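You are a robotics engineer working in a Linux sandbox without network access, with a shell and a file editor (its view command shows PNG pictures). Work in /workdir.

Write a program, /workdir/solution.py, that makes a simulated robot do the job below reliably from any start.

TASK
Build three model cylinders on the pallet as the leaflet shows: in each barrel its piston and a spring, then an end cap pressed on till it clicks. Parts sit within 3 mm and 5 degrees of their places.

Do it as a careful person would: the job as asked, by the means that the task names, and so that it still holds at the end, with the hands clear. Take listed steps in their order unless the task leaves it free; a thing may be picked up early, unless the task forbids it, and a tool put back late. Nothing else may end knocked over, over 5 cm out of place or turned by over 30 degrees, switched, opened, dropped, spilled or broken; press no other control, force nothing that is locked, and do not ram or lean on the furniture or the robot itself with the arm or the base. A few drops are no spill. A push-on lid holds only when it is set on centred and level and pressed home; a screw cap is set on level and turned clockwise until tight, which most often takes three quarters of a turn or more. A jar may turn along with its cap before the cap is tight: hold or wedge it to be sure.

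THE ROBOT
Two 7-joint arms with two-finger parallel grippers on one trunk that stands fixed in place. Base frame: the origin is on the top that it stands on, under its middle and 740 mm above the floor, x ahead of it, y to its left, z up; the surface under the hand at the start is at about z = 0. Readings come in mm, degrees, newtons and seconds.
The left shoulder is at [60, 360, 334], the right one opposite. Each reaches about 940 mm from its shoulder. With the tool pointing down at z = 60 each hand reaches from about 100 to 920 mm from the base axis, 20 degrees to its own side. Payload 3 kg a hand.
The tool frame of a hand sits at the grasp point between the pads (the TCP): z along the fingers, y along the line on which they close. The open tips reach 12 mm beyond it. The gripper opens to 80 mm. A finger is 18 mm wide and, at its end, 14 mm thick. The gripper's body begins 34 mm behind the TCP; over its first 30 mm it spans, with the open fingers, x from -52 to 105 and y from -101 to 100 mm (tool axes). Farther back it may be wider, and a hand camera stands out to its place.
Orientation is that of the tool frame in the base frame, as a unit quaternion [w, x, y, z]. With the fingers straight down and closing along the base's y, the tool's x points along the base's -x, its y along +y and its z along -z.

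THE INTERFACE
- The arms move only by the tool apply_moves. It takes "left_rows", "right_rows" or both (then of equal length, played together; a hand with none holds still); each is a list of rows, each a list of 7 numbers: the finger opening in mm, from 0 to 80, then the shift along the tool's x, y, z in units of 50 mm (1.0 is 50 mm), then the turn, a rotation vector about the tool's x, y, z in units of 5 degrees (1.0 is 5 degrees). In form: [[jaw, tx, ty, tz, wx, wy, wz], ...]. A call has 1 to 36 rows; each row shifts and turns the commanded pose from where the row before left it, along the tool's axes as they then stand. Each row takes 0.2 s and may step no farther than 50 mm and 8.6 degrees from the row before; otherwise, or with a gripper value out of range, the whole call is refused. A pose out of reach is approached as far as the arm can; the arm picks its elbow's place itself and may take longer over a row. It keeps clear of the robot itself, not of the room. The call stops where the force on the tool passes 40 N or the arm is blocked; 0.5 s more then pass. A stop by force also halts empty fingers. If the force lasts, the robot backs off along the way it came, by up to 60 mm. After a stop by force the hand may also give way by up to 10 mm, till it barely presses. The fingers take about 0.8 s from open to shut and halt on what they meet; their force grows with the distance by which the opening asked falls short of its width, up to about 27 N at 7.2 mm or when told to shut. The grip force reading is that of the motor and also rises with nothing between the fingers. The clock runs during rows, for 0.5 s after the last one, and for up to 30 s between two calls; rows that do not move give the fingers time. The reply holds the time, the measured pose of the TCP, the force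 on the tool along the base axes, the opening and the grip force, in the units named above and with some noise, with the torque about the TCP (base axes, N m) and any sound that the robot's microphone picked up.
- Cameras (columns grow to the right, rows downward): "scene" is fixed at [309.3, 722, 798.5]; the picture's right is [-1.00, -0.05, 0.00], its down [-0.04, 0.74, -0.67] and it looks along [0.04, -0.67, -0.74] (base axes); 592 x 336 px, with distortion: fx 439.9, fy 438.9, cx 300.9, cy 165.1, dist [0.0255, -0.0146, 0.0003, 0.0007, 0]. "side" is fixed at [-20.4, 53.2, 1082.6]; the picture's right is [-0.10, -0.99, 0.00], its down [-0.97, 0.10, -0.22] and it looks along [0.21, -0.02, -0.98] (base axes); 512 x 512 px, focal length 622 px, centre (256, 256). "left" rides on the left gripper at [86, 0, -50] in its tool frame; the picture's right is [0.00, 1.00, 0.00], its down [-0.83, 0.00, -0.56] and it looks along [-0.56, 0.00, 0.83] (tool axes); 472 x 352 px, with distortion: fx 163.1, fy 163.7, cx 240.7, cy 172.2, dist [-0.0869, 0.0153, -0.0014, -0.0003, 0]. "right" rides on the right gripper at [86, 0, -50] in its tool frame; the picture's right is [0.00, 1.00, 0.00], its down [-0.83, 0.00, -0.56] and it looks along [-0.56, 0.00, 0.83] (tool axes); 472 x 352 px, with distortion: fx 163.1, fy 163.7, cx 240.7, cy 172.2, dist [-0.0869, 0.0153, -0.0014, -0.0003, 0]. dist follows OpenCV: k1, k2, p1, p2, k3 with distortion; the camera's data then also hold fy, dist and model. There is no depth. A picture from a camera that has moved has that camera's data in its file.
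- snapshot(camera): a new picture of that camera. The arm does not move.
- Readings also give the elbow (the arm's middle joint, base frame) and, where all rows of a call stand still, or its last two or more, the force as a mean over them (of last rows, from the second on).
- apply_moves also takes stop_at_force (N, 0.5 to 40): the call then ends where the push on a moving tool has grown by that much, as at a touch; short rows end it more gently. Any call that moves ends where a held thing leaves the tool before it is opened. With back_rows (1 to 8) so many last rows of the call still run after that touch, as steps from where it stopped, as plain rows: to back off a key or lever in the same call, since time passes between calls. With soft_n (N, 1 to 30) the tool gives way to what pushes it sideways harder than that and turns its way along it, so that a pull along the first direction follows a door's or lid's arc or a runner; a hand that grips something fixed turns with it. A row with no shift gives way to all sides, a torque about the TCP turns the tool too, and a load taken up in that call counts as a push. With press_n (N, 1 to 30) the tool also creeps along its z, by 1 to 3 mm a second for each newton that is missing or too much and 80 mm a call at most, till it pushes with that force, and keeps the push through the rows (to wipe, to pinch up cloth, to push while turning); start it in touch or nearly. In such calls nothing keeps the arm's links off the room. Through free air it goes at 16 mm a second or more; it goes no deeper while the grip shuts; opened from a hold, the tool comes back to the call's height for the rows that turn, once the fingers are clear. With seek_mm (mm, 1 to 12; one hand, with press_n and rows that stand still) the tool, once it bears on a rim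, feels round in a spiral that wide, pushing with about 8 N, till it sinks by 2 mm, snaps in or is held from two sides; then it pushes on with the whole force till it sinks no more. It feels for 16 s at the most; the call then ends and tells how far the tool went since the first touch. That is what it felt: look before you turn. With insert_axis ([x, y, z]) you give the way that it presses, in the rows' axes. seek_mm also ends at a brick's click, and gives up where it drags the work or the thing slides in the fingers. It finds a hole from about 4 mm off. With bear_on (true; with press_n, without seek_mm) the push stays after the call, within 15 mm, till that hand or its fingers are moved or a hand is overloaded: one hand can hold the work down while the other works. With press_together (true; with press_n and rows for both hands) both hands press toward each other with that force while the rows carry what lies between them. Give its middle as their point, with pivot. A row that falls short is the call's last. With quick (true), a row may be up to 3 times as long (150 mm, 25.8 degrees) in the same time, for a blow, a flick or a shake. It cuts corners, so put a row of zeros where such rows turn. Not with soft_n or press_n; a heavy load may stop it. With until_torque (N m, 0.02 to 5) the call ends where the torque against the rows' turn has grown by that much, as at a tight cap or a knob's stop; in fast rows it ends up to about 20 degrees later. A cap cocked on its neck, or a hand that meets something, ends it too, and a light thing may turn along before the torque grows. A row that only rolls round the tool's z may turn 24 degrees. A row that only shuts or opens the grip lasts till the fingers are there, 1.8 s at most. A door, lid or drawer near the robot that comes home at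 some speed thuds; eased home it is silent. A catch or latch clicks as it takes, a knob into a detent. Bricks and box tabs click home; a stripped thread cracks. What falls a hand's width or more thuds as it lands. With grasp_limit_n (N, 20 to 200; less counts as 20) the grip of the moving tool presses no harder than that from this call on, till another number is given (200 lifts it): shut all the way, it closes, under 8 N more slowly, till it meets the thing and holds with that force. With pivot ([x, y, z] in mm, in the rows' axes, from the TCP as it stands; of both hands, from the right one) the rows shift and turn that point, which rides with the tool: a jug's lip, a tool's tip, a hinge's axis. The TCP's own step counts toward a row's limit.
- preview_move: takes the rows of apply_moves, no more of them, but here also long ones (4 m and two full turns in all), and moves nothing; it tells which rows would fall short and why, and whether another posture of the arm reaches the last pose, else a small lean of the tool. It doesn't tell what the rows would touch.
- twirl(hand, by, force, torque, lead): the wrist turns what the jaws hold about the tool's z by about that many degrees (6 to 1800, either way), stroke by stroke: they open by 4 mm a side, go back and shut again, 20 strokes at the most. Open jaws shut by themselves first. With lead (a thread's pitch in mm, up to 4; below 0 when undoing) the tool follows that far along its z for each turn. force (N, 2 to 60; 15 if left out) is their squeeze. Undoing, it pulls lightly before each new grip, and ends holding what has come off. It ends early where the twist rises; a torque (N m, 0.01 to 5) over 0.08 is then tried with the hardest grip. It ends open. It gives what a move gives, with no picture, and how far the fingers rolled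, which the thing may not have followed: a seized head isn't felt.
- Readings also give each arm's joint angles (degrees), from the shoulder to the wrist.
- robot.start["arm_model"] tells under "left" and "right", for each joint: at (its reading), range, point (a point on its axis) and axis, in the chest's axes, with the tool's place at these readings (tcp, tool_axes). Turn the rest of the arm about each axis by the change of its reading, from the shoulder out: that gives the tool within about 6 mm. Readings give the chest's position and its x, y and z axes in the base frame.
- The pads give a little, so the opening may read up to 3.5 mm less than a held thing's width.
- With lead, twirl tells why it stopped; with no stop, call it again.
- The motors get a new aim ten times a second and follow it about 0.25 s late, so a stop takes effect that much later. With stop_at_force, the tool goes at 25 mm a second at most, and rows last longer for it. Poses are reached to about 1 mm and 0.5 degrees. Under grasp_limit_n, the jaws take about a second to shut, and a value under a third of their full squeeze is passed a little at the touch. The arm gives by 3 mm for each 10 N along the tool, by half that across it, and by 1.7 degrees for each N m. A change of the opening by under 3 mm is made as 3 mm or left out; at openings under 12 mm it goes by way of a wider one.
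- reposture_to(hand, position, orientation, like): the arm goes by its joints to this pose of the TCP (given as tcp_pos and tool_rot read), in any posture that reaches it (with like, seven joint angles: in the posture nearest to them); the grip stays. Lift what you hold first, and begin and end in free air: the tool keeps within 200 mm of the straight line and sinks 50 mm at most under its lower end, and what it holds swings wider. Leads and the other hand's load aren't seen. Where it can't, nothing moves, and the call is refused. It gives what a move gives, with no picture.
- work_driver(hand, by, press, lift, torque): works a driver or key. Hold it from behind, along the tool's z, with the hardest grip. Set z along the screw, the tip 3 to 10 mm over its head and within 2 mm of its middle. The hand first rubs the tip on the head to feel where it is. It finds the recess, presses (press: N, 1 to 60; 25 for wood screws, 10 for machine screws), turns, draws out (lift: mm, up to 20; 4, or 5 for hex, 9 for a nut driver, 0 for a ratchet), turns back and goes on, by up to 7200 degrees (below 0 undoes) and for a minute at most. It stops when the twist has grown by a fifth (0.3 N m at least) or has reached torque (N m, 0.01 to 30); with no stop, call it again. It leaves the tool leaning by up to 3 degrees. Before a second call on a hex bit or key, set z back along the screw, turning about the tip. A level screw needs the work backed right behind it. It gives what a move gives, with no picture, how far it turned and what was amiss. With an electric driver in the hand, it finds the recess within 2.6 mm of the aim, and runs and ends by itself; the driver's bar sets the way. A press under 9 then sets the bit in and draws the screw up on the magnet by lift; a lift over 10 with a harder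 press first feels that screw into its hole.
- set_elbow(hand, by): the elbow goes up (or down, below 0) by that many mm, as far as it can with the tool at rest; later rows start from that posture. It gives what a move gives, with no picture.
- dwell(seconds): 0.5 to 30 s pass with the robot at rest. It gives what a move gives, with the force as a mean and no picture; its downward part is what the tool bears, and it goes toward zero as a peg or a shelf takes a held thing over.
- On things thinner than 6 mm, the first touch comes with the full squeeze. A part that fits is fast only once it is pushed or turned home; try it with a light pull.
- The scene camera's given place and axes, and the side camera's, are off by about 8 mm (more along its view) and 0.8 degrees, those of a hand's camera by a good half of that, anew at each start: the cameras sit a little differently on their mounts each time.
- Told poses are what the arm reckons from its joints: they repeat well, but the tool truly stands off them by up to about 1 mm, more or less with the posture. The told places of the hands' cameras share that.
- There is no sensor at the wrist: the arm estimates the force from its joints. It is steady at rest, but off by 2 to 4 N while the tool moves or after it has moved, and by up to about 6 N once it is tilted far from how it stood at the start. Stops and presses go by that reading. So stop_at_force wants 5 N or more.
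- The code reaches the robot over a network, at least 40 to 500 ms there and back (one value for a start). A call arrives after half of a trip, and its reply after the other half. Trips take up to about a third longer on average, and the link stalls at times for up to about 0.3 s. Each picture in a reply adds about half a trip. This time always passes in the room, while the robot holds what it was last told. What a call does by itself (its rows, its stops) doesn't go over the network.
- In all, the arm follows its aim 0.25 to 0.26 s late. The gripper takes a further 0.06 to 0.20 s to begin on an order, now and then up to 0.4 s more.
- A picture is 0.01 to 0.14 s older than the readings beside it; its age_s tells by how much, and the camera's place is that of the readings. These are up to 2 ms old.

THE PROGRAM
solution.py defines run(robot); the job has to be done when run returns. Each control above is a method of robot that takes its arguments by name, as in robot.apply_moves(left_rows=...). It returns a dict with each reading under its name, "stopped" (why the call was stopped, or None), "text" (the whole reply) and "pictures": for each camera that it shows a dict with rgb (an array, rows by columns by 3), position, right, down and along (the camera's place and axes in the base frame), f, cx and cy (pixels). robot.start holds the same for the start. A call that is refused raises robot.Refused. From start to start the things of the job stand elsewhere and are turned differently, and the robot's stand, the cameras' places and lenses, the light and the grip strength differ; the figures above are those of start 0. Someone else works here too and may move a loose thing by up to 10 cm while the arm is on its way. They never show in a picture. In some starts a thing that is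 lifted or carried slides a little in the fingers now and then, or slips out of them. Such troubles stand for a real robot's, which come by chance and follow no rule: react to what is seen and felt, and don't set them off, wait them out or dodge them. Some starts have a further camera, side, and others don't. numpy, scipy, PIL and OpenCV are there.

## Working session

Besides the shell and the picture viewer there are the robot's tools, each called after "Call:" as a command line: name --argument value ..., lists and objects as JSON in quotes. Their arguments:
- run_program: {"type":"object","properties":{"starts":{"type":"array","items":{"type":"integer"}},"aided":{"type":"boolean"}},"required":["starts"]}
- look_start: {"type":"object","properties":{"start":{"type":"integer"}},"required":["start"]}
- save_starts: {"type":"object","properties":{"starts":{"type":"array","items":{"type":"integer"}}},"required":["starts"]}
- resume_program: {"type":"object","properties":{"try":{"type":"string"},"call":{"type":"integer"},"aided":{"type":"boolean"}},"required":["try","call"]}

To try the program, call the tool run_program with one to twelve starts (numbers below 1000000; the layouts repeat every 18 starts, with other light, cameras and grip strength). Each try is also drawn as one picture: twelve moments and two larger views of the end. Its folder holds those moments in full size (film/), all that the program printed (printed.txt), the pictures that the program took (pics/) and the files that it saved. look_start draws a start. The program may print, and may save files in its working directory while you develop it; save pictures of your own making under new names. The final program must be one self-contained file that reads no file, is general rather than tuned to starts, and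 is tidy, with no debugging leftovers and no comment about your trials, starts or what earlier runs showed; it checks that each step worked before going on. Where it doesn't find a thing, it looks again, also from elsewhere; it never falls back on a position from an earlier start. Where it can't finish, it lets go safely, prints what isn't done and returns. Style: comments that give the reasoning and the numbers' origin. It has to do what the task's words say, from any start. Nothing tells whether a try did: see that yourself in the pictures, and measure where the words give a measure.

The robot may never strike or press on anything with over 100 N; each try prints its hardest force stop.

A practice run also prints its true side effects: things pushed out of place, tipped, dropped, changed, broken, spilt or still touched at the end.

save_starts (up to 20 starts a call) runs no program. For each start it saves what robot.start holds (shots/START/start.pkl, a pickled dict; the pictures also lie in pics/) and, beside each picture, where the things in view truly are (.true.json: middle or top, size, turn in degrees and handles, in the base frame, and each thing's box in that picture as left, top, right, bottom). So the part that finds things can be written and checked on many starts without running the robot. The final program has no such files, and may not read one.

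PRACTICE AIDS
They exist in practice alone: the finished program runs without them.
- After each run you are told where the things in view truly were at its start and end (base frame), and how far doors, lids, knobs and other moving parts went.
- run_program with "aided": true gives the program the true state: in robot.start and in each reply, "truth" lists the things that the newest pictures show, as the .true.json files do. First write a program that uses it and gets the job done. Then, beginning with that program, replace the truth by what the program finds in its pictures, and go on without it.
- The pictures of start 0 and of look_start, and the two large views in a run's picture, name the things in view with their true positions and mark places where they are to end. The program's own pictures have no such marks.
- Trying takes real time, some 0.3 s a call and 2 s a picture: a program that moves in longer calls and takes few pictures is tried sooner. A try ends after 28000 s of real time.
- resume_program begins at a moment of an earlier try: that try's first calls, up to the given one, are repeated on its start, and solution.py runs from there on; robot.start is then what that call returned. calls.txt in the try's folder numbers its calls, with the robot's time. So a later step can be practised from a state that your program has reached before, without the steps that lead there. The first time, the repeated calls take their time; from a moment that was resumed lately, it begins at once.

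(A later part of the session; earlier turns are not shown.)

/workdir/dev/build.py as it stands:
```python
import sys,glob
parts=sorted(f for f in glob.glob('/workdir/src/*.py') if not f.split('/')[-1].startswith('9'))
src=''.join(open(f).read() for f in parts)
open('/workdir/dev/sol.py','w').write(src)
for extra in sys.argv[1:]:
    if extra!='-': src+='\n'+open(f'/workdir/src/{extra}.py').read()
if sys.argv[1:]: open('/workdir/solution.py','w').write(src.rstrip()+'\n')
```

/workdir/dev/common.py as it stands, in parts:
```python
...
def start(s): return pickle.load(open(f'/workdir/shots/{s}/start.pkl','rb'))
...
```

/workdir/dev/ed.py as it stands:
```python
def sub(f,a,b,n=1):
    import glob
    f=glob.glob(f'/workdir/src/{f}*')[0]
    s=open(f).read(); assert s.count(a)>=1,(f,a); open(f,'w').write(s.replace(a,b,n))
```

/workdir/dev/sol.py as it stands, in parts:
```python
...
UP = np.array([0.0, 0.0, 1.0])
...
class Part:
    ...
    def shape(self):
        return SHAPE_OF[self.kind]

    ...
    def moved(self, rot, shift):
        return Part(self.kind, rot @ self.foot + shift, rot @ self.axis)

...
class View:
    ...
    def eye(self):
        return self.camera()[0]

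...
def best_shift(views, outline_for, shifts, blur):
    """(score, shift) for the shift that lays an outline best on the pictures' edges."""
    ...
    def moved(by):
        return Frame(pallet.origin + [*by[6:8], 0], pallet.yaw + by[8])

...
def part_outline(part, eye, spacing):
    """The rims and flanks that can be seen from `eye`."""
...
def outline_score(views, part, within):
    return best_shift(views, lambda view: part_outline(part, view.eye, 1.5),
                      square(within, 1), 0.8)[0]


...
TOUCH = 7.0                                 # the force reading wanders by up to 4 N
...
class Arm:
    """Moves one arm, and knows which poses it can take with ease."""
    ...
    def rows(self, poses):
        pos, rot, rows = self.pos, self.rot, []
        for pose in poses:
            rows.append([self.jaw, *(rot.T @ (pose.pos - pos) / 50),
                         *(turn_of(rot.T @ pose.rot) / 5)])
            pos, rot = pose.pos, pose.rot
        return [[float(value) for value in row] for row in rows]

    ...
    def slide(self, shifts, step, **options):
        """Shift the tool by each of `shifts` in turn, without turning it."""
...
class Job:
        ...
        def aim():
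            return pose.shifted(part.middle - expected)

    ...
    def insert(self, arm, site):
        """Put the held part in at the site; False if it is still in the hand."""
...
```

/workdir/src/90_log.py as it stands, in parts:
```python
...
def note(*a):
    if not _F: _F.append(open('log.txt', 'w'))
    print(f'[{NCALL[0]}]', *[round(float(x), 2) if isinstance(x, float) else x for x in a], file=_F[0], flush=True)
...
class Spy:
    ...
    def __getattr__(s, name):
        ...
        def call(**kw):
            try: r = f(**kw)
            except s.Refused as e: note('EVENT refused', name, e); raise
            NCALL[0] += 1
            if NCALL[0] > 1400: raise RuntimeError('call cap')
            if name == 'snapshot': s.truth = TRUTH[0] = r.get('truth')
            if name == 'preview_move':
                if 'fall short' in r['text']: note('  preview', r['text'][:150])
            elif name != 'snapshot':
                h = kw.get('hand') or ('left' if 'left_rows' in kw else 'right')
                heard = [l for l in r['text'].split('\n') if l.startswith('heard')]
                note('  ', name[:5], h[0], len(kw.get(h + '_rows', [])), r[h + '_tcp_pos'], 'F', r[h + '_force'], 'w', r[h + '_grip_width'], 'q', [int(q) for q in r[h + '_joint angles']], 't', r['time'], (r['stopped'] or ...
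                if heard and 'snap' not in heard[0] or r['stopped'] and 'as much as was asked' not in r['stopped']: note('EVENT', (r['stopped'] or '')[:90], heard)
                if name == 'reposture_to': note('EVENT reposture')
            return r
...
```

```bash
cd /workdir && python3 - <<'E'
import sys; sys.path.insert(0,'dev')
from ed import sub
sub('20','''    _, shift = best_shift([view], lambda _: part_outline(part, view.eye, 1.5), drops, 1.0)
    axes = np.array([np.cross(view.tool_rot[:, 1], UP), view.tool_rot[:, 1], UP]).T
    slid = part.moved(np.eye(3), shift)
''','''    score, shift = best_shift([view], lambda _: part_outline(part, view.eye, 1.5), drops, 1.0)
    axes = np.array([np.cross(view.tool_rot[:, 1], UP), view.tool_rot[:, 1], UP]).T
    # A rim in the background can beat the part's own by up to 0.1.
    slid = part.moved(np.eye(3), shift * (score > outline_score([view], part, 1) + 0.12))
''')
sub('50','''            arm.slide([aim().pos - arm.pos], 3, stop_at_force=TOUCH)
            if np.linalg.norm(aim().pos - arm.pos) > 3:
                raise Hindered
''','''            free = arm.slide([aim().pos - arm.pos], 3, stop_at_force=TOUCH)
            # Beside the robot's body the arm may stop a little short, which still leaves a hold.
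            if np.linalg.norm(aim().pos - arm.pos) > (6 if free else 3):
                raise Hindered
''')
E
python3 dev/build.py; python3 dev/t_slide.py; cat src/94_drop.py
```

```text
837
020_start26 333.0 insert cap 2.95 0.0 0.41 0.41 2.95 9.0
020_start26 334.0 insert cap 3.45 0.0 0.43 0.43 3.45 9.0
020_start26 335.0 insert cap 2.94 0.5 0.42 0.42 2.94 9.0
020_start28 89.0 insert nylon piston 0.22 3.0 0.46 0.42 0.22 0.0
020_start29 76.0 insert spring 2.63 0.5 0.58 0.58 2.63 0.0
020_start31 670.0 sight_seat cap 3.39 2.5 0.86 0.61 0.6 0.0
020_start31 686.0 sight_seat cap 2.92 2.0 0.89 0.81 0.81 0.0
020_start31 767.0 insert cap 2.71 1.5 0.88 0.88 1.2 0.0
020_start31 769.0 insert cap 3.5 3.0 0.85 0.57 0.82 1.0
021_start28 64.0 insert nylon piston 0.23 3.5 0.46 0.41 0.23 0.0
022_start37 148.0 sight_seat spring 1.31 4.0 0.55 0.2 -2.74 0.0
022_start37 149.0 insert spring -3.23 -0.5 0.43 0.43 -3.23 0.0
022_start42 132.0 insert brass piston -0.34 12.0 0.45 0.37 -0.34 0.0
def _drops(robot):
    job = Job(robot); job.survey(); room = job.room; pilot = job.pilot
    rng = np.random.default_rng(int(abs(robot.start['left_tcp_pos'][0]) * 10)); dropped = []
    def refresh():
        for t in robot.truth or []:
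            if t['name'] in NAMES and not any(np.linalg.norm(p.middle - t['centre']) < 12 for p in room.loose):
                p = Part(NAMES[t['name']], np.zeros(3), UP.copy() if t['tilt'] < 20 or t['tilt'] > 160 else np.array([1., 0, 0])); p.foot = np.array(t['centre']) - p.axis * p.height / 2
                room.loose.append(p); dropped.append(p)
    def drop(part):
        flip = part.shape in (CAP, BARREL) and rng.random() < 0.7
        for style in ([Style((-29,))] if flip else []) + [STRAIGHT, LEANING]:
            for arm, _, pose in job.planner.grasps([part], sorted(job.arms, key=lambda a: a.parked), style)[:3]:
                pilot.use(arm); arm.jaw = opening(part, pose)
                if not pilot.way(arm, pose.backed(70), pose, room.risen(pose, 150)): continue
                job.pick(arm, part, pose)
                if not arm.held: return
                spots = job.planner.free_spots(arm, [arm]); rng.shuffle(spots)
                for spot in spots[:30]:
                    goal = Pose(spot + UP * (100 if flip else 130), rng.uniform(-180, 180), rng.uniform(60, 80) if flip else rng.uniform(-20, 40))
                    if clearance(goal, 60, room.obstacles(), arm.held) > 10 and room.strain(arm, goal) < 0.5 and pilot.travel(arm, goal): break
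                arm.held = None; arm.open_to(60); arm.follow([arm.pose.at_height(220)]); arm.follow([arm.pose._replace(pitch=15)]); arm.look(); refresh()
                return
    for part in sorted(room.loose, key=lambda p: -p.foot[1]):
        if part in room.loose: job.attempt(drop, part)
    room.loose = []; views = []
    for P in (SWEEP, SECOND_SWEEP):
        for arm in pilot.in_turn():
            for pose in sweep_poses(arm, P, 290):
                if pilot.travel(arm, pose): arm.look(); LOG[-1]['tag'] = 'sweep1' if P is SWEEP else 'sweep2'; refresh()
    def close(arm, part):
        for pose in poses_round(arm, part.middle + 10 * UP)[:6]:
            if room.strain(arm, pose) < 1 and pilot.travel(arm, pose): arm.look(); LOG[-1].update(tag='round', part=(part.kind, part.middle))
        pilot.overhead(arm, part.middle, Pose(part.middle, arm.azimuth(part.middle) * 0.7, 0.), (75, 110, 150)); arm.look(); LOG[-1].update(tag='over', part=(part.kind, part.middle))
    for arm in pilot.in_turn():
        for part in list(room.loose):
            best = min(job.arms, key=lambda a: abs(a.radius(part.middle) - 480))
            if best is arm and part.middle[2] > 0: job.attempt(close, arm, part)
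_run = _drops
```

```bash
cd /workdir && cat > src/95_slip.py <<'E'
# ---- practice only: let go of the held part on the way, to try the recovery
_play = Arm.play; RNG = []; DROPS = [0]
def play(arm, rows, **options):
    if not RNG: RNG.append(np.random.default_rng(int(arm.robot.start['pictures']['scene']['rgb'].sum())))
    rng = RNG[0]
    if arm.held and not options and len(rows) > 2 and DROPS[0] < 4 and rng.random() < (0.2 if len(rows) > 6 else 0.05):
        DROPS[0] += 1
        k = int(rng.integers(1, len(rows))); held = arm.held
        jaw = held.shape.width + 12
        opened = [[jaw, *row[1:]] for row in rows[k:k + 2]]
        arm.held = None
        _play(arm, rows[:k] + opened + [[jaw, 0, 0, 0, 0, 0, 0]] * 2)
        note('EVENT DROPPED', held.kind, arm.pos)
        raise Lost
    return _play(arm, rows, **options)
Arm.play = play
E
sed -i 's/NCALL\[0\] > 1400/NCALL[0] > 2200/' src/90_log.py; python3 dev/build.py 90_log 95_slip
```

```text
(no output)
```

Call:
run_program --starts '[53,43,44,45,46,47]' --aided true

```text
start 53: the program ran to its end; ended at 2672 s after 2057 calls; force stops 0; side effects: none; picture: runs/023_start53/film.png
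truly, at the start (base frame, mm): red cylinder barrel middle [389.0, 213.0, 16.0], turned -82.0 degrees; brass rod piston middle [442.0, 225.0, 22.0], turned 9.0 degrees; return spring middle [453.0, 291.0, 9.0], turned -174.0 degrees; black cylinder barrel middle [298.0, -91.0, 16.0], turned -174.0 degrees; nylon rod piston middle [405.0, -181.0, 22.0], turned 110.0 degrees; return spring middle [337.0, 382.0, 9.0], turned 57.0 degrees; silver cylinder barrel middle [359.0, -27.0, 16.0], turned 32.0 degrees; brass rod piston middle [306.0, -151.0, 22.0], turned 54.0 degrees; return spring middle [206.0, 90.0, 9.0], turned 36.0 degrees; cylinder end cap middle [468.0, 451.0, 6.0], turned 42.0 degrees; cylinder end cap middle [283.0, 553.0, 6.0], turned -177.0 degrees; cylinder end cap middle [397.0, -117.0, 6.0], turned 44.0 degrees; leaflet middle [589.0, 161.0, 133.0], turned -89.0 degrees
truly, at the end (base frame, mm): red cylinder barrel middle [260.0, 184.0, 63.0], turned -57.0 degrees; brass rod piston middle [260.0, 183.0, 73.0], turned 34.0 degrees; return spring middle [264.0, 79.0, 68.0], turned 11.0 degrees; black cylinder barrel middle [262.0, 78.0, 63.0], turned -170.0 degrees; nylon rod piston middle [262.0, 78.0, 73.0], turned 149.0 degrees; return spring middle [260.0, 183.0, 68.0], turned 55.0 degrees; silver cylinder barrel middle [320.0, 77.0, 63.0], turned 8.0 degrees; brass rod piston middle [320.0, 77.0, 73.0], turned 74.0 degrees; return spring middle [301.0, 682.0, 9.0], turned 55.0 degrees; cylinder end cap middle [262.0, 78.0, 84.0], turned 20.0 degrees; cylinder end cap middle [283.0, 553.0, 6.0], turned -177.0 degrees; cylinder end cap middle [260.0, 183.0, 84.0], turned -70.0 degrees
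truly, parts that move: brown spares box inner wall turns from 90 (shut) to 0 (open) degrees: -0 at the start, -0 to -0 on the way, -0 at the end
Giving up on the spring for the silver barrel: it is not to be found, or lies where no hand fits.
Not done: the cylinder with the silver barrel, from its spring on.

start 43: the program ran to its end; ended at 1759 s after 1187 calls; force stops 1, the hardest at 40 N; side effects: none; picture: runs/023_start43/film.png
truly, at the start (base frame, mm): red cylinder barrel middle [409.0, 241.0, 16.0], turned 136.0 degrees; brass rod piston middle [262.0, 223.0, 22.0], turned -61.0 degrees; return spring middle [326.0, 181.0, 9.0], turned 93.0 degrees; black cylinder barrel middle [249.0, -335.0, 16.0], turned 57.0 degrees; nylon rod piston middle [254.0, -264.0, 22.0], turned 116.0 degrees; return spring middle [330.0, 319.0, 9.0], turned 10.0 degrees; silver cylinder barrel middle [186.0, -45.0, 16.0], turned 91.0 degrees; brass rod piston middle [196.0, -112.0, 22.0], turned -116.0 degrees; return spring middle [288.0, -167.0, 9.0], turned -169.0 degrees; cylinder end cap middle [216.0, 298.0, 6.0], turned 137.0 degrees; cylinder end cap middle [211.0, 371.0, 6.0], turned -70.0 degrees; cylinder end cap middle [399.0, -290.0, 6.0], turned -29.0 degrees; leaflet middle [606.0, -28.0, 133.0], turned -75.0 degrees; build pallet middle [290.0, 30.0, 30.0], turned -90.0 degrees
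truly, at the end (base frame, mm): red cylinder barrel middle [263.0, 84.0, 63.0], turned 98.0 degrees; brass rod piston middle [320.0, -23.0, 73.0], turned 163.0 degrees; return spring middle [320.0, -23.0, 68.0], turned 115.0 degrees; black cylinder barrel middle [262.0, -23.0, 63.0], turned 52.0 degrees; nylon rod piston middle [262.0, -23.0, 73.0], turned 121.0 degrees; return spring middle [262.0, 84.0, 68.0], turned 6.0 degrees; silver cylinder barrel middle [320.0, -23.0, 63.0], turned 30.0 degrees; brass rod piston middle [263.0, 84.0, 73.0], turned -90.0 degrees; return spring middle [263.0, -23.0, 68.0], turned -155.0 degrees; cylinder end cap middle [262.0, -23.0, 84.0], turned 38.0 degrees; cylinder end cap middle [320.0, -23.0, 83.0], turned -76.0 degrees; cylinder end cap middle [263.0, 84.0, 83.0], turned -32.0 degrees

start 44: the program ran to its end; ended at 1549 s after 1083 calls; force stops 0; side effects: none; picture: runs/023_start44/film.png
truly, at the start (base frame, mm): red cylinder barrel middle [346.0, 238.0, 16.0], turned 64.0 degrees; brass rod piston middle [231.0, 182.0, 22.0], turned -11.0 degrees; return spring middle [283.0, 290.0, 9.0], turned 75.0 degrees; black cylinder barrel middle [169.0, -110.0, 16.0], turned 80.0 degrees; nylon rod piston middle [400.0, -63.0, 22.0], turned 19.0 degrees; return spring middle [419.0, 319.0, 9.0], turned -178.0 degrees; silver cylinder barrel middle [284.0, -323.0, 16.0], turned -93.0 degrees; brass rod piston middle [299.0, -239.0, 22.0], turned -139.0 degrees; return spring middle [294.0, -152.0, 9.0], turned -34.0 degrees; cylinder end cap middle [223.0, 270.0, 6.0], turned -73.0 degrees; cylinder end cap middle [307.0, 428.0, 6.0], turned -150.0 degrees; cylinder end cap middle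 [358.0, -346.0, 6.0], turned -132.0 degrees; leaflet middle [593.0, -20.0, 133.0], turned -105.0 degrees; build pallet middle [290.0, 30.0, 30.0], turned -90.0 degrees
truly, at the end (base frame, mm): red cylinder barrel middle [262.0, 82.0, 63.0], turned -124.0 degrees; brass rod piston middle [262.0, 83.0, 73.0], turned -26.0 degrees; return spring middle [283.0, 290.0, 9.0], turned 75.0 degrees; black cylinder barrel middle [87.0, -249.0, 18.0], turned 25.0 degrees; nylon rod piston middle [486.0, 19.0, 9.0], turned -72.0 degrees; return spring middle [262.0, 82.0, 68.0], turned 137.0 degrees; silver cylinder barrel middle [319.0, -23.0, 63.0], turned 160.0 degrees; brass rod piston middle [319.0, -23.0, 73.0], turned -134.0 degrees; return spring middle [320.0, -23.0, 68.0], turned -21.0 degrees; cylinder end cap middle [319.0, -23.0, 83.0], turned -53.0 degrees; cylinder end cap middle [307.0, 428.0, 6.0], turned -150.0 degrees; cylinder end cap middle [262.0, 82.0, 84.0], turned -126.0 degrees
Giving up on the black barrel for the black barrel: it is not to be found, or lies where no hand fits.
Not done: the cylinder with the black barrel, from its black barrel on.

start 45: the program ran to its end; ended at 2740 s after 2014 calls; force stops 0; side effects: none; picture: runs/023_start45/film.png
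truly, at the start (base frame, mm): red cylinder barrel middle [418.0, 180.0, 16.0], turned 54.0 degrees; brass rod piston middle [361.0, 330.0, 22.0], turned 77.0 degrees; return spring middle [173.0, 202.0, 9.0], turned -4.0 degrees; black cylinder barrel middle [300.0, -44.0, 16.0], turned -144.0 degrees; nylon rod piston middle [492.0, -140.0, 22.0], turned -158.0 degrees; return spring middle [403.0, 436.0, 9.0], turned 173.0 degrees; silver cylinder barrel middle [236.0, -218.0, 16.0], turned 57.0 degrees; brass rod piston middle [329.0, -221.0, 22.0], turned -24.0 degrees; return spring middle [188.0, 49.0, 9.0], turned -23.0 degrees; cylinder end cap middle [291.0, 326.0, 6.0], turned 109.0 degrees; cylinder end cap middle [323.0, 453.0, 6.0], turned -163.0 degrees; cylinder end cap middle [301.0, -150.0, 6.0], turned -157.0 degrees; leaflet middle [585.0, 120.0, 133.0], turned -98.0 degrees; build pallet middle [290.0, 130.0, 30.0], turned -90.0 degrees
truly, at the end (base frame, mm): red cylinder barrel middle [261.0, 183.0, 63.0], turned -59.0 degrees; brass rod piston middle [260.0, 184.0, 73.0], turned -108.0 degrees; return spring middle [261.0, 184.0, 68.0], turned 23.0 degrees; black cylinder barrel middle [261.0, 76.0, 63.0], turned -108.0 degrees; nylon rod piston middle [260.0, 76.0, 73.0], turned 177.0 degrees; return spring middle [259.0, 76.0, 68.0], turned -10.0 degrees; silver cylinder barrel middle [318.0, 77.0, 63.0], turned 77.0 degrees; brass rod piston middle [318.0, 78.0, 73.0], turned 76.0 degrees; return spring middle [318.0, 78.0, 68.0], turned 177.0 degrees; cylinder end cap middle [261.0, 183.0, 83.0], turned 110.0 degrees; cylinder end cap middle [318.0, 77.0, 84.0], turned 150.0 degrees; cylinder end cap middle [261.0, 76.0, 83.0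], turned -136.0 degrees
truly, parts that move: brown spares box inner wall turns from 90 (shut) to 0 (open) degrees: -0 at the start, -0 to -0 on the way, -0 at the end

start 46: the program ran to its end; ended at 984 s after 822 calls; force stops 0; side effects: none; picture: runs/023_start46/film.png
truly, at the start (base frame, mm): red cylinder barrel middle [119.0, 86.0, 16.0], turned 55.0 degrees; brass rod piston middle [412.0, 29.0, 22.0], turned -132.0 degrees; return spring middle [412.0, 167.0, 9.0], turned 49.0 degrees; black cylinder barrel middle [406.0, -364.0, 16.0], turned 123.0 degrees; nylon rod piston middle [391.0, -186.0, 22.0], turned -150.0 degrees; return spring middle [265.0, 351.0, 9.0], turned 59.0 degrees; silver cylinder barrel middle [242.0, -234.0, 16.0], turned 17.0 degrees; brass rod piston middle [272.0, -150.0, 22.0], turned -130.0 degrees; return spring middle [189.0, -340.0, 9.0], turned -68.0 degrees; cylinder end cap middle [266.0, 251.0, 6.0], turned -25.0 degrees; cylinder end cap middle [378.0, 337.0, 6.0], turned -63.0 degrees; cylinder end cap middle [307.0, -407.0, 6.0], turned 113.0 degrees; leaflet middle [580.0, 5.0, 133.0], turned -86.0 degrees; build pallet middle [290.0, 30.0, 30.0], turned -90.0 degrees
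truly, at the end (base frame, mm): red cylinder barrel middle [262.0, 83.0, 63.0], turned -130.0 degrees; brass rod piston middle [262.0, 83.0, 73.0], turned -156.0 degrees; return spring middle [262.0, -23.0, 68.0], turned 67.0 degrees; black cylinder barrel middle [262.0, -22.0, 63.0], turned 169.0 degrees; nylon rod piston middle [262.0, -22.0, 73.0], turned -124.0 degrees; return spring middle [263.0, 83.0, 68.0], turned 56.0 degrees; silver cylinder barrel middle [319.0, -23.0, 63.0], turned 22.0 degrees; brass rod piston middle [319.0, -23.0, 73.0], turned -124.0 degrees; return spring middle [320.0, -23.0, 68.0], turned 5.0 degrees; cylinder end cap middle [262.0, 83.0, 83.0], turned -30.0 degrees; cylinder end cap middle [262.0, -22.0, 83.0], turned -81.0 degrees; cylinder end cap middle [319.0, -23.0, 83.0], turned 154.0 degrees

start 47: the program ran to its end; ended at 1909 s after 1144 calls; force stops 0; side effects: none; picture: runs/023_start47/film.png
truly, at the start (base frame, mm): red cylinder barrel middle [299.0, 295.0, 16.0], turned 136.0 degrees; brass rod piston middle [203.0, 295.0, 22.0], turned -90.0 degrees; return spring middle [470.0, 351.0, 9.0], turned -121.0 degrees; black cylinder barrel middle [157.0, -199.0, 16.0], turned 114.0 degrees; nylon rod piston middle [179.0, 15.0, 22.0], turned -99.0 degrees; return spring middle [403.0, 444.0, 9.0], turned -98.0 degrees; silver cylinder barrel middle [179.0, 104.0, 16.0], turned -34.0 degrees; brass rod piston middle [346.0, -66.0, 22.0], turned -167.0 degrees; return spring middle [181.0, -65.0, 9.0], turned -113.0 degrees; cylinder end cap middle [355.0, 396.0, 6.0], turned 174.0 degrees; cylinder end cap middle [309.0, 519.0, 6.0], turned -78.0 degrees; cylinder end cap middle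 [295.0, -24.0, 6.0], turned 96.0 degrees; leaflet middle [589.0, 88.0, 133.0], turned -96.0 degrees; build pallet middle [290.0, 130.0, 30.0], turned -90.0 degrees
truly, at the end (base frame, mm): red cylinder barrel middle [262.0, 183.0, 63.0], turned 131.0 degrees; brass rod piston middle [319.0, 76.0, 73.0], turned 54.0 degrees; return spring middle [318.0, 76.0, 68.0], turned -149.0 degrees; black cylinder barrel middle [261.0, 77.0, 63.0], turned 140.0 degrees; nylon rod piston middle [221.0, 57.0, 9.0], turned -23.0 degrees; return spring middle [403.0, 444.0, 9.0], turned -98.0 degrees; silver cylinder barrel middle [319.0, 76.0, 63.0], turned 1.0 degrees; brass rod piston middle [262.0, 183.0, 73.0], turned -151.0 degrees; return spring middle [262.0, 183.0, 68.0], turned -98.0 degrees; cylinder end cap middle [319.0, 76.0, 83.0], turned 144.0 degrees; cylinder end cap middle [309.0, 519.0, 6.0], turned -78.0 degrees; cylinder end cap middle [261.0, 184.0, 84.0], turned 71.0 degrees
truly, parts that move: brown spares box inner wall turns from 90 (shut) to 0 (open) degrees: -0 at the start, -0 to -0 on the way, -0 at the end
Giving up on the nylon piston for the black barrel: it is not to be found, or lies where no hand fits.
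Not done: the cylinder with the black barrel, from its nylon piston on.
```

```bash
cd /workdir; for s in 53 44 47; do dev/E "023_start$s" 'EVENT|examine|put_down|real|release|strays .\(' 190 | grep -v "EVENT recover"; done
```

```text
== 023_start53
[134] EVENT unseen spring [205.4 90.4 8.5] err [-0.6 0.4 -0.5] tilt 0
[208] examine spring [205.9 90.4 8.5] [0. 0. 1.] views 55 7 -> [206.2 90.6 8.5] [0. 0. 1.] 0.75 err [0.2 0.6 -0.5] tilt 0
[217] EVENT unseen spring [205.6 90.9 8.5] err [-0.4 0.9 -0.5] tilt 0
[292] examine spring [205.9 90.4 8.5] [0. 0. 1.] views 81 7 -> [205.7 90.3 8.5] [0. 0. 1.] 0.83 err [-0.3 0.3 -0.5] tilt 0
[301] EVENT unseen spring [205.4 90.4 8.5] err [-0.6 0.4 -0.5] tilt 0
[375] examine spring [205.8 90.5 8.5] [0. 0. 1.] views 107 7 -> [206.2 90.7 8.4] [0. 0. 1.] 0.78 err [0.2 0.7 -0.6] tilt 0
[384] EVENT unseen spring [205.7 90.9 8.5] err [-0.3 0.9 -0.5] tilt 0
[459] examine spring [205.8 90.4 8.5] [0. 0. 1.] views 133 7 -> [205.5 90.2 8.4] [0. 0. 1.] 0.81 err [-0.5 0.2 -0.6] tilt 0
[468] EVENT unseen spring [205.4 90.3 8.4] err [-0.6 0.3 -0.6] tilt 0
[542] examine spring [205.9 90.7 8.5] [0. 0. 1.] views 159 7 -> [206.1 90.8 8.5] [0. 0. 1.] 0.79 err [0.1 0.8 -0.5] tilt 0
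[551] EVENT unseen spring [206. 90.6 8.5] err [-0. 0.6 -0.5] tilt 0
[626] examine spring [205.8 90.5 8.5] [0. 0. 1.] views 185 7 -> [205.6 90.3 8.5] [0. 0. 1.] 0.82 err [-0.4 0.3 -0.5] tilt 0
[637] put_down spring -8.15
[641] release pitch -8.27 [206.4 -16.3 22.8]
[661] examine spring [206.7 -17.2 8.5] [0. 0. 1.] views 195 6 -> [204.5 -16.3 8.5] [0. 0. 1.] 1.01 err [-0.5 -0.3 -0.5] tilt 0
[843] EVENT stopped in row 13 (right hand): the held thing left the tool; the commanded pose is now th ['heard: thud']
[843] EVENT lost spring
[962] examine spring [268.3 389.3 8.6] [0. 0. 1.] views 256 5 -> [268.7 389.1 8.6] [0. 0. 1.] 1.02 err [0.7 0.1 -0.4] tilt 0
[1016] EVENT ['heard: thud']
[1016] EVENT DROPPED spring [330.1 311.8 151.4]
[1016] EVENT lost spring
[1100] examine spring [332.4 360.4 8.6] [0. 0. 1.] views 280 6 -> [332.8 359.7 8.6] [0. 0. 1.] 0.95 err [-0.2 -0.3 -0.4] tilt 0
[1119] EVENT reposture
[1159] EVENT ['heard: thud']
[1159] EVENT DROPPED spring [291. 324.9 148.5]
[1159] EVENT lost spring
[1276] examine spring [272.1 366.3 8.6] [0. 0. 1.] views 311 5 -> [272.7 366.1 8.6] [0. 0. 1.] 1.03 err [0.7 0.1 -0.4] tilt 0
[1376] EVENT reposture
[1389] EVENT DROPPED spring [272.7 364.9 86. ]
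[1389] EVENT lost spring
[1503] examine spring [281.4 386.9 8.5] [0.4 0.9 0. ] views 340 6 -> [282.4 386. 8.5] [0.4 0.9 0. ] 0.7 err [0.4 -0. 0.5] tilt 90
[1503] found 4 view 346 worst [(0.9, 'cap')] missing {} strays [('spring', ([282.4, 386. , 8.5]), ([0.4, 0.9, 0. ]))]
[1516] put_down spring -37.23
[1520] EVENT ['heard: thud']
[1520] EVENT DROPPED spring [383.3 541.5 150.2]
[1520] EVENT lost spring
[1524] EVENT reposture
[1580] examine spring [517.5 375.8 8.5] [0. 0. 1.] views 349 2 -> refuted err [256.5 191.8 -59.5] tilt 0
[1630] EVENT not seated spring 0.05 err [56.8 -1.9 -0.5] tilt 0
[1633] EVENT not seated spring 0.03 err [56.8 -1.9 -0.5] tilt 0
[1849] EVENT stopped in row 12 (right hand): the held thing left the tool; the commanded pose is now th ['heard: thud']
[1849] EVENT lost cap
[1925] examine cap [385.8 99.8 5.9] [0. 0. 1.] views 460 7 -> [386.1 99.2 5.9] [0. 0. 1.] 1.75 err [0.1 0.2 -0.1] tilt 0
[2057] real 3194.82 cpu 483.36
== 023_start44
[136] EVENT DROPPED red barrel [345.6 238.8 96.8]
[136] EVENT lost red barrel
[212] examine red barrel [369.9 259.6 18. ] [0.8 0.6 0. ] views 55 7 -> [370. 259.2 17.8] [0.8 0.6 0. ] 1.4 err [0. -0.8 -0.2] tilt 90
[212] found 12 view 62 worst [(1.3, 'cap')] missing {} strays [('red barrel', ([370. , 259.2, 17.8]), ([0.8, 0.6, 0. ]))]
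[223] put_down red barrel 68.07
[228] release pitch 54.1 [476. 257.2 23.8]
[252] examine red barrel [473.3 258.6 16. ] [0. 0. 1.] views 64 7 -> [479.3 262.3 16. ] [-0. -0. 1.] 1.46 err [-0.7 -0.7 -0. ] tilt 0
[290] EVENT ['heard: thud']
[290] EVENT DROPPED black barrel [282.9 -96.3 150. ]
[290] EVENT lost black barrel
[367] examine spring [298.8 -164.4 8.6] [0. 0. 1.] views 96 7 -> [299. -164.3 8.5] [0. 0. 1.] 0.9 err [0. 0.7 -0.5] tilt 0
[371] examine black barrel [89.8 -251.1 16. ] [0. 0. 1.] views 86 2 -> [87.5 -249.8 18. ] [0.4 -0.9 0. ] 1.28 err [0.5 -0.8 -0. ] tilt 90
[371] found 11 view 103 worst [(1.3, 'cap')] missing {} strays [('black barrel', ([87.5, -249.8, 18. ]), ([0.4, -0.9, 0. ]))]
[413] EVENT hindered ['attempt:2049', 'advance:2041', 'fetch:1819', 'pick:1858']
[439] EVENT hindered ['attempt:2049', 'advance:2041', 'fetch:1819', 'pick:1858']
[502] examine black barrel [89.2 -245.8 18. ] [-0.2 1. 0. ] views 110 2 -> [86.9 -249.1 18.1] [0.4 -0.9 0. ] 1.17 err [-0.1 -0.1 0.1] tilt 90
[502] found 11 view 123 worst [(1.3, 'cap')] missing {} strays [('black barrel', ([86.9, -249.1, 18.1]), ([0.4, -0.9, 0. ]))]
[561] examine black barrel [87.7 -248.8 18. ] [0.5 -0.9 0. ] views 137 1 -> [88.2 -249.1 18. ] [0.4 -0.9 0. ] 1.21 err [1.2 -0.1 -0. ] tilt 90
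[561] found 11 view 139 worst [(1.3, 'cap')] missing {} strays [('black barrel', ([88.2, -249.1, 18. ]), ([0.4, -0.9, 0. ]))]
[579] EVENT ['heard: thud']
[579] EVENT DROPPED silver barrel [379.2 -84.3 150. ]
[579] EVENT lost silver barrel
[655] examine spring [288.7 -172.6 8.5] [0. 0. 1.] views 158 7 -> [289.2 -172.8 8.5] [0. 0. 1.] 0.76 err [0.2 1.2 -0.5] tilt 0
[659] examine black barrel [90.5 -250.5 16. ] [0. 0. 1.] views 148 2 -> [87.7 -249.3 18. ] [0.4 -0.9 0. ] 1.27 err [0.7 -0.3 -0. ] tilt 90
[668] examine nylon piston [487.2 19. 9.4] [0.6 0.8 -0.2] views 165 3 -> [485.9 18. 9.4] [0.6 0.8 -0.2] 0.76 err [-0.1 -1. 0.4] tilt 102
[689] examine silver barrel [318.6 -156. 16.1] [0. 0. -1.] views 168 7 -> [314. -152.7 18.1] [-0.7 -0.7 0. ] 0.65 err [0. -0.7 0.1] tilt 90
[689] found 11 view 175 worst [(1.4, 'cap')] missing {} strays [('black barrel', ([87.7, -249.3, 18. ]), ([0.4, -0.9, 0. ])), ('nylon piston', ([485.9, 18. , 9.4]), ([0.6, 0.8, -0.2])), ('si
[700] put_down silver barrel -81.99
[704] release pitch 6.01 [375.7 -261.1 18.5]
[721] examine silver barrel [373.3 -258.6 18. ] [1. -0.3 0. ] views 178 5 -> [372.8 -261. 18. ] [0.9 -0.3 0. ] 0.61 err [-1.2 -1. -0. ] tilt 90
[736] put_down silver barrel 61.19
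[742] release pitch 54.33 [474.4 -325.3 20.7]
[766] examine silver barrel [473.3 -327.6 16. ] [0. 0. 1.] views 185 7 -> [473.7 -327. 16. ] [0. 0. 1.] 0.88 err [-0.3 1. -0. ] tilt 0
[777] EVENT DROPPED silver barrel [473.3 -327.3 96.1]
[777] EVENT lost silver barrel
[848] examine silver barrel [474.1 -326.8 15.9] [0. 0. 1.] views 211 4 -> [474.4 -326. 15.8] [0. 0. 1.] 0.79 err [-0.6 1. -0.2] tilt 0
[852] examine black barrel [87.9 -246.8 18. ] [-0.3 0.9 0. ] views 209 1 -> [87.8 -248.5 18. ] [0.4 -0.9 0. ] 1.21 err [0.8 0.5 0. ] tilt 90
[861] examine nylon piston [487.1 19. 9.4] [0.6 0.8 -0.2] views 215 3 -> [486. 18. 9.3] [0.5 0.8 -0.2] 0.75 err [0. -1. 0.3] tilt 102
[861] found 11 view 218 worst [(1.4, 'cap')] missing {} strays [('black barrel', ([87.8, -248.5, 18. ]), ([0.4, -0.9, 0. ])), ('nylon piston', ([486. , 18. , 9.3]), ([0.5, 0.8, -0.2]))]
[917] EVENT not seated brass piston 0.46 err [-0.4 0.5 0. ] tilt 0
[1083] real 2065.6 cpu 503.7
== 023_start47
[249] EVENT DROPPED nylon piston [179.1 14.4 113. ]
[249] EVENT lost nylon piston
[322] examine nylon piston [220.9 57.8 9.3] [0.7 0.7 -0.2] views 79 6 -> [220.5 56.8 9.3] [0.7 0.7 -0.2] 0.76 err [-0.5 -0.2 0.3] tilt 102
[322] found 8 view 85 worst [(1.4, 'spring')] missing {} strays [('nylon piston', ([220.5, 56.8, 9.3]), ([0.7, 0.7, -0.2]))]
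[395] examine nylon piston [221.8 58.2 9.3] [0.7 0.7 -0.2] views 101 6 -> [221.2 57.5 9.3] [0.7 0.7 -0.2] 0.77 err [0.2 0.5 0.3] tilt 102
[395] found 8 view 107 worst [(1.4, 'spring')] missing {} strays [('nylon piston', ([221.2, 57.5, 9.3]), ([0.7, 0.7, -0.2]))]
[471] examine nylon piston [220.9 57.8 9.3] [0.7 0.7 -0.2] views 123 6 -> [220.4 56.9 9.2] [0.7 0.7 -0.2] 0.76 err [-0.6 -0.1 0.2] tilt 102
[471] found 8 view 129 worst [(1.4, 'spring')] missing {} strays [('nylon piston', ([220.4, 56.9, 9.2]), ([0.7, 0.7, -0.2]))]
[494] EVENT ['heard: thud']
[494] EVENT DROPPED brass piston [362.2 161. 150.8]
[494] EVENT lost brass piston
[567] examine nylon piston [220.8 57.8 9.3] [0.7 0.7 -0.2] views 148 6 -> [220.5 57. 9.2] [0.7 0.7 -0.2] 0.74 err [-0.5 -0. 0.2] tilt 102
[591] examine brass piston [451.7 197.2 9.2] [-0.7 0.7 -0.2] views 154 8 -> [451.9 196.6 9.1] [-0.7 0.7 -0.2] 0.68 err [-1.1 0.6 0.1] tilt 102
[591] found 8 view 162 worst [(1.5, 'spring')] missing {} strays [('nylon piston', ([220.5, 57. , 9.2]), ([0.7, 0.7, -0.2])), ('brass piston', ([451.9, 196.6, 9.1]), ([-0.7, 0.7, -0.2]))]
[601] put_down brass piston 79.49
[606] release pitch 59.96 [374.7 301.4 28.6]
[630] examine brass piston [373.3 293.1 22. ] [0. 0. 1.] views 164 7 -> [376. 305. 22.] [0. 0. 1.] 1.39 err [0. 0. -0.] tilt 0
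[639] EVENT unseen brass piston [376. 305. 22.] err [-48. 16. -0.] tilt 0
[714] examine brass piston [423.8 290.3 21.9] [0. 0. 1.] views 188 7 -> [424. 289. 21.8] [0. 0. 1.] 1.45 err [-0. -0. -0.2] tilt 0
[735] examine nylon piston [220.6 57.8 9.3] [0.7 0.7 -0.2] views 195 7 -> [220.5 57. 9.2] [0.7 0.7 -0.2] 0.77 err [-0.5 -0. 0.2] tilt 102
[735] found 8 view 202 worst [(1.5, 'spring')] missing {} strays [('nylon piston', ([220.5, 57. , 9.2]), ([0.7, 0.7, -0.2]))]
[778] EVENT DROPPED spring [181.5 -65. 86.1]
[778] EVENT lost spring
[856] examine spring [180.8 -62.7 8.5] [0. 0. 1.] views 227 7 -> [179.8 -63.8 8.5] [0. 0. 1.] 0.84 err [-1.2 0.2 -0.5] tilt 0
[877] examine nylon piston [220.8 57.5 9.3] [0.7 0.7 -0.2] views 234 7 -> [220.5 57. 9.2] [0.7 0.7 -0.2] 0.78 err [-0.5 0. 0.2] tilt 102
[877] found 7 view 241 worst [(1.4, 'spring')] missing {} strays [('nylon piston', ([220.5, 57. , 9.2]), ([0.7, 0.7, -0.2]))]
[892] EVENT DROPPED spring [196.5 -54.1 86.2]
[892] EVENT lost spring
[968] examine spring [188.8 -56.7 8.5] [0. 0. 1.] views 260 7 -> [188.1 -57.8 8.5] [0. 0. 1.] 0.83 err [-0.9 0.2 -0.5] tilt 0
[989] examine nylon piston [220.8 57.7 9.3] [0.7 0.7 -0.2] views 267 7 -> [220.5 57. 9.2] [0.7 0.7 -0.2] 0.75 err [-0.5 -0. 0.2] tilt 102
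[989] found 7 view 274 worst [(1.4, 'spring')] missing {} strays [('nylon piston', ([220.5, 57. , 9.2]), ([0.7, 0.7, -0.2]))]
[1143] EVENT reposture
[1144] real 2249.83 cpu 434.4
```

```bash
cd /workdir && grep -B1 -E "EVENT unseen" runs/023_start53/log.txt | grep look; dev/L 023_start53 124 134 150; for f in runs/0[12]*/log.txt; do grep -H -E "^\[[0-9]+\] +apply.*left the tool" $f | sed 's/runs.//; s/.log.txt//' | cut -c1-75,130-200; done
```

```text
[134]    look 38 track
[217]    look 64 track
[301]    look 90 track
[384]    look 116 track
[468]    look 142 track
[551]    look 168 track
[124]  r 12 [242.3 9.2 219.4] F [0.1 -0.5 0.9] w 80.0 q [46 -6 18 141 -2 59 -13] t 155.5  
[125] STEP found 12 view 36 worst [(1.3 'spring')] missing {} strays []
[126] STEP pick spring [205.8  90.6   8.5]  right 180 15
[128]  r 21 [186.4 91.0 87.1] F [0.0 0.5 0.0] w 30.4 q [59 15 14 142 -46 25 -64] t 183.0  
[129]   sight spring [205.5  90.6  -0. ] moved [-0.2  0.  -0. ] err [-0.5  0.6 -0.5] tilt 0
[131]  r 3 [199.7 90.1 38.6] F [-0.1 0.6 1.4] w 30.4 q [61 23 9 138 -56 21 -57] t 184.5  
[132]   sight spring [205.4  90.4  -0. ] moved [-0.1 -0.3  0. ] err [-0.6  0.4 -0.5] tilt 0
[133]  r 7 [205.0 90.8 19.4] F [-0.8 -1.8 0.1] w 30.4 q [61 27 7 136 -59 20 -54] t 186.8  
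[134] EVENT unseen spring [205.4  90.4   8.5] err [-0.6  0.4 -0.5] tilt 0
012_start3:[182]    apply l 8 [380.1, -84.0, 149.9] F [0.0, -1.7, 0.4] w 0.ow 8 (left hand): the held thing left the tool; the commanded pose is n
012_start6:[507]    apply l 8 [366.9, 10.7, 145.9] F [1.2, 0.3, 0.6] w 0.0 ow 3 (left hand): the held thing left the tool; the commanded pose is n
012_start7:[149]    apply l 12 [278.2, -38.6, 150.2] F [0.2, -0.4, 1.5] w 0w 8 (left hand): the held thing left the tool; the commanded pose is no
012_start7:[258]    apply l 12 [273.6, -97.1, 149.5] F [0.4, -0.1, 1.7] w 0ow 7 (left hand): the held thing left the tool; the commanded pose is n
017_start18:[419]    apply l 3 [422.1, 274.9, 84.1] F [1.6, 2.2, -0.7] w 0. (left hand): the held thing left the tool; the commanded pose is now t
017_start18:[492]    apply l 17 [417.1, 95.4, 150.1] F [0.9, 2.1, -0.4] w 0ow 10 (left hand): the held thing left the tool; the commanded pose is 
020_start35:[267]    apply l 3 [306.6, -152.0, 111.7] F [0.6, -0.4, 0.1] w n row 3 (left hand): the held thing left the tool; the commanded pose i
021_start35:[481]    apply r 17 [377.8, 125.9, 149.3] F [0.7, -1.2, -1.6] win row 12 (right hand): the held thing left the tool; the commanded pos
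022_start37:[687]    apply r 9 [308.5, 181.3, 149.6] F [-1.3, -2.5, -3.0] wn row 6 (right hand): the held thing left the tool; the commanded pose 
022_start40:[348]    apply l 3 [313.0, -190.3, 112.7] F [0.1, -0.4, -0.9] win row 3 (left hand): the held thing left the tool; the commanded pose 
023_start43:[407]    apply l 32 [383.8, -136.3, 151.1] F [-1.5, -3.0, -0.2]d in row 26 (left hand): the held thing left the tool; the commanded po
023_start45:[139]    apply r 4 [343.6, 231.1, 138.3] F [0.1, -0.5, -1.2] w row 4 (right hand): the held thing left the tool; the commanded pose is
023_start45:[230]    apply r 3 [405.8, 258.2, 95.7] F [-0.4, 0.3, -0.8] w 0w 3 (right hand): the held thing left the tool; the commanded pose is n
023_start45:[933]    apply r 13 [316.0, 31.3, 151.0] F [-0.3, -0.2, -0.5] w row 7 (right hand): the held thing left the tool; the commanded pose i
023_start45:[1082]    apply r 3 [361.6, 330.1, 111.9] F [-0.3, -0.3, -1.3]  in row 3 (right hand): the held thing left the tool; the commanded pos
023_start45:[1211]    apply r 3 [441.1, 365.2, 81.4] F [-1.1, 0.0, -0.6] w n row 3 (right hand): the held thing left the tool; the commanded pose 
023_start45:[1536]    apply l 4 [326.9, 71.4, 146.5] F [0.0, -0.6, 1.0] w 0row 3 (left hand): the held thing left the tool; the commanded pose is 
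023_start53:[843]    apply r 13 [321.6, 243.9, 150.4] F [-1.3, -0.6, 0.9] win row 13 (right hand): the held thing left the tool; the commanded pos
023_start53:[1849]    apply r 17 [371.0, 140.7, 150.7] F [-1.8, -1.1, -1.2]d in row 12 (right hand): the held thing left the tool; the commanded p
```

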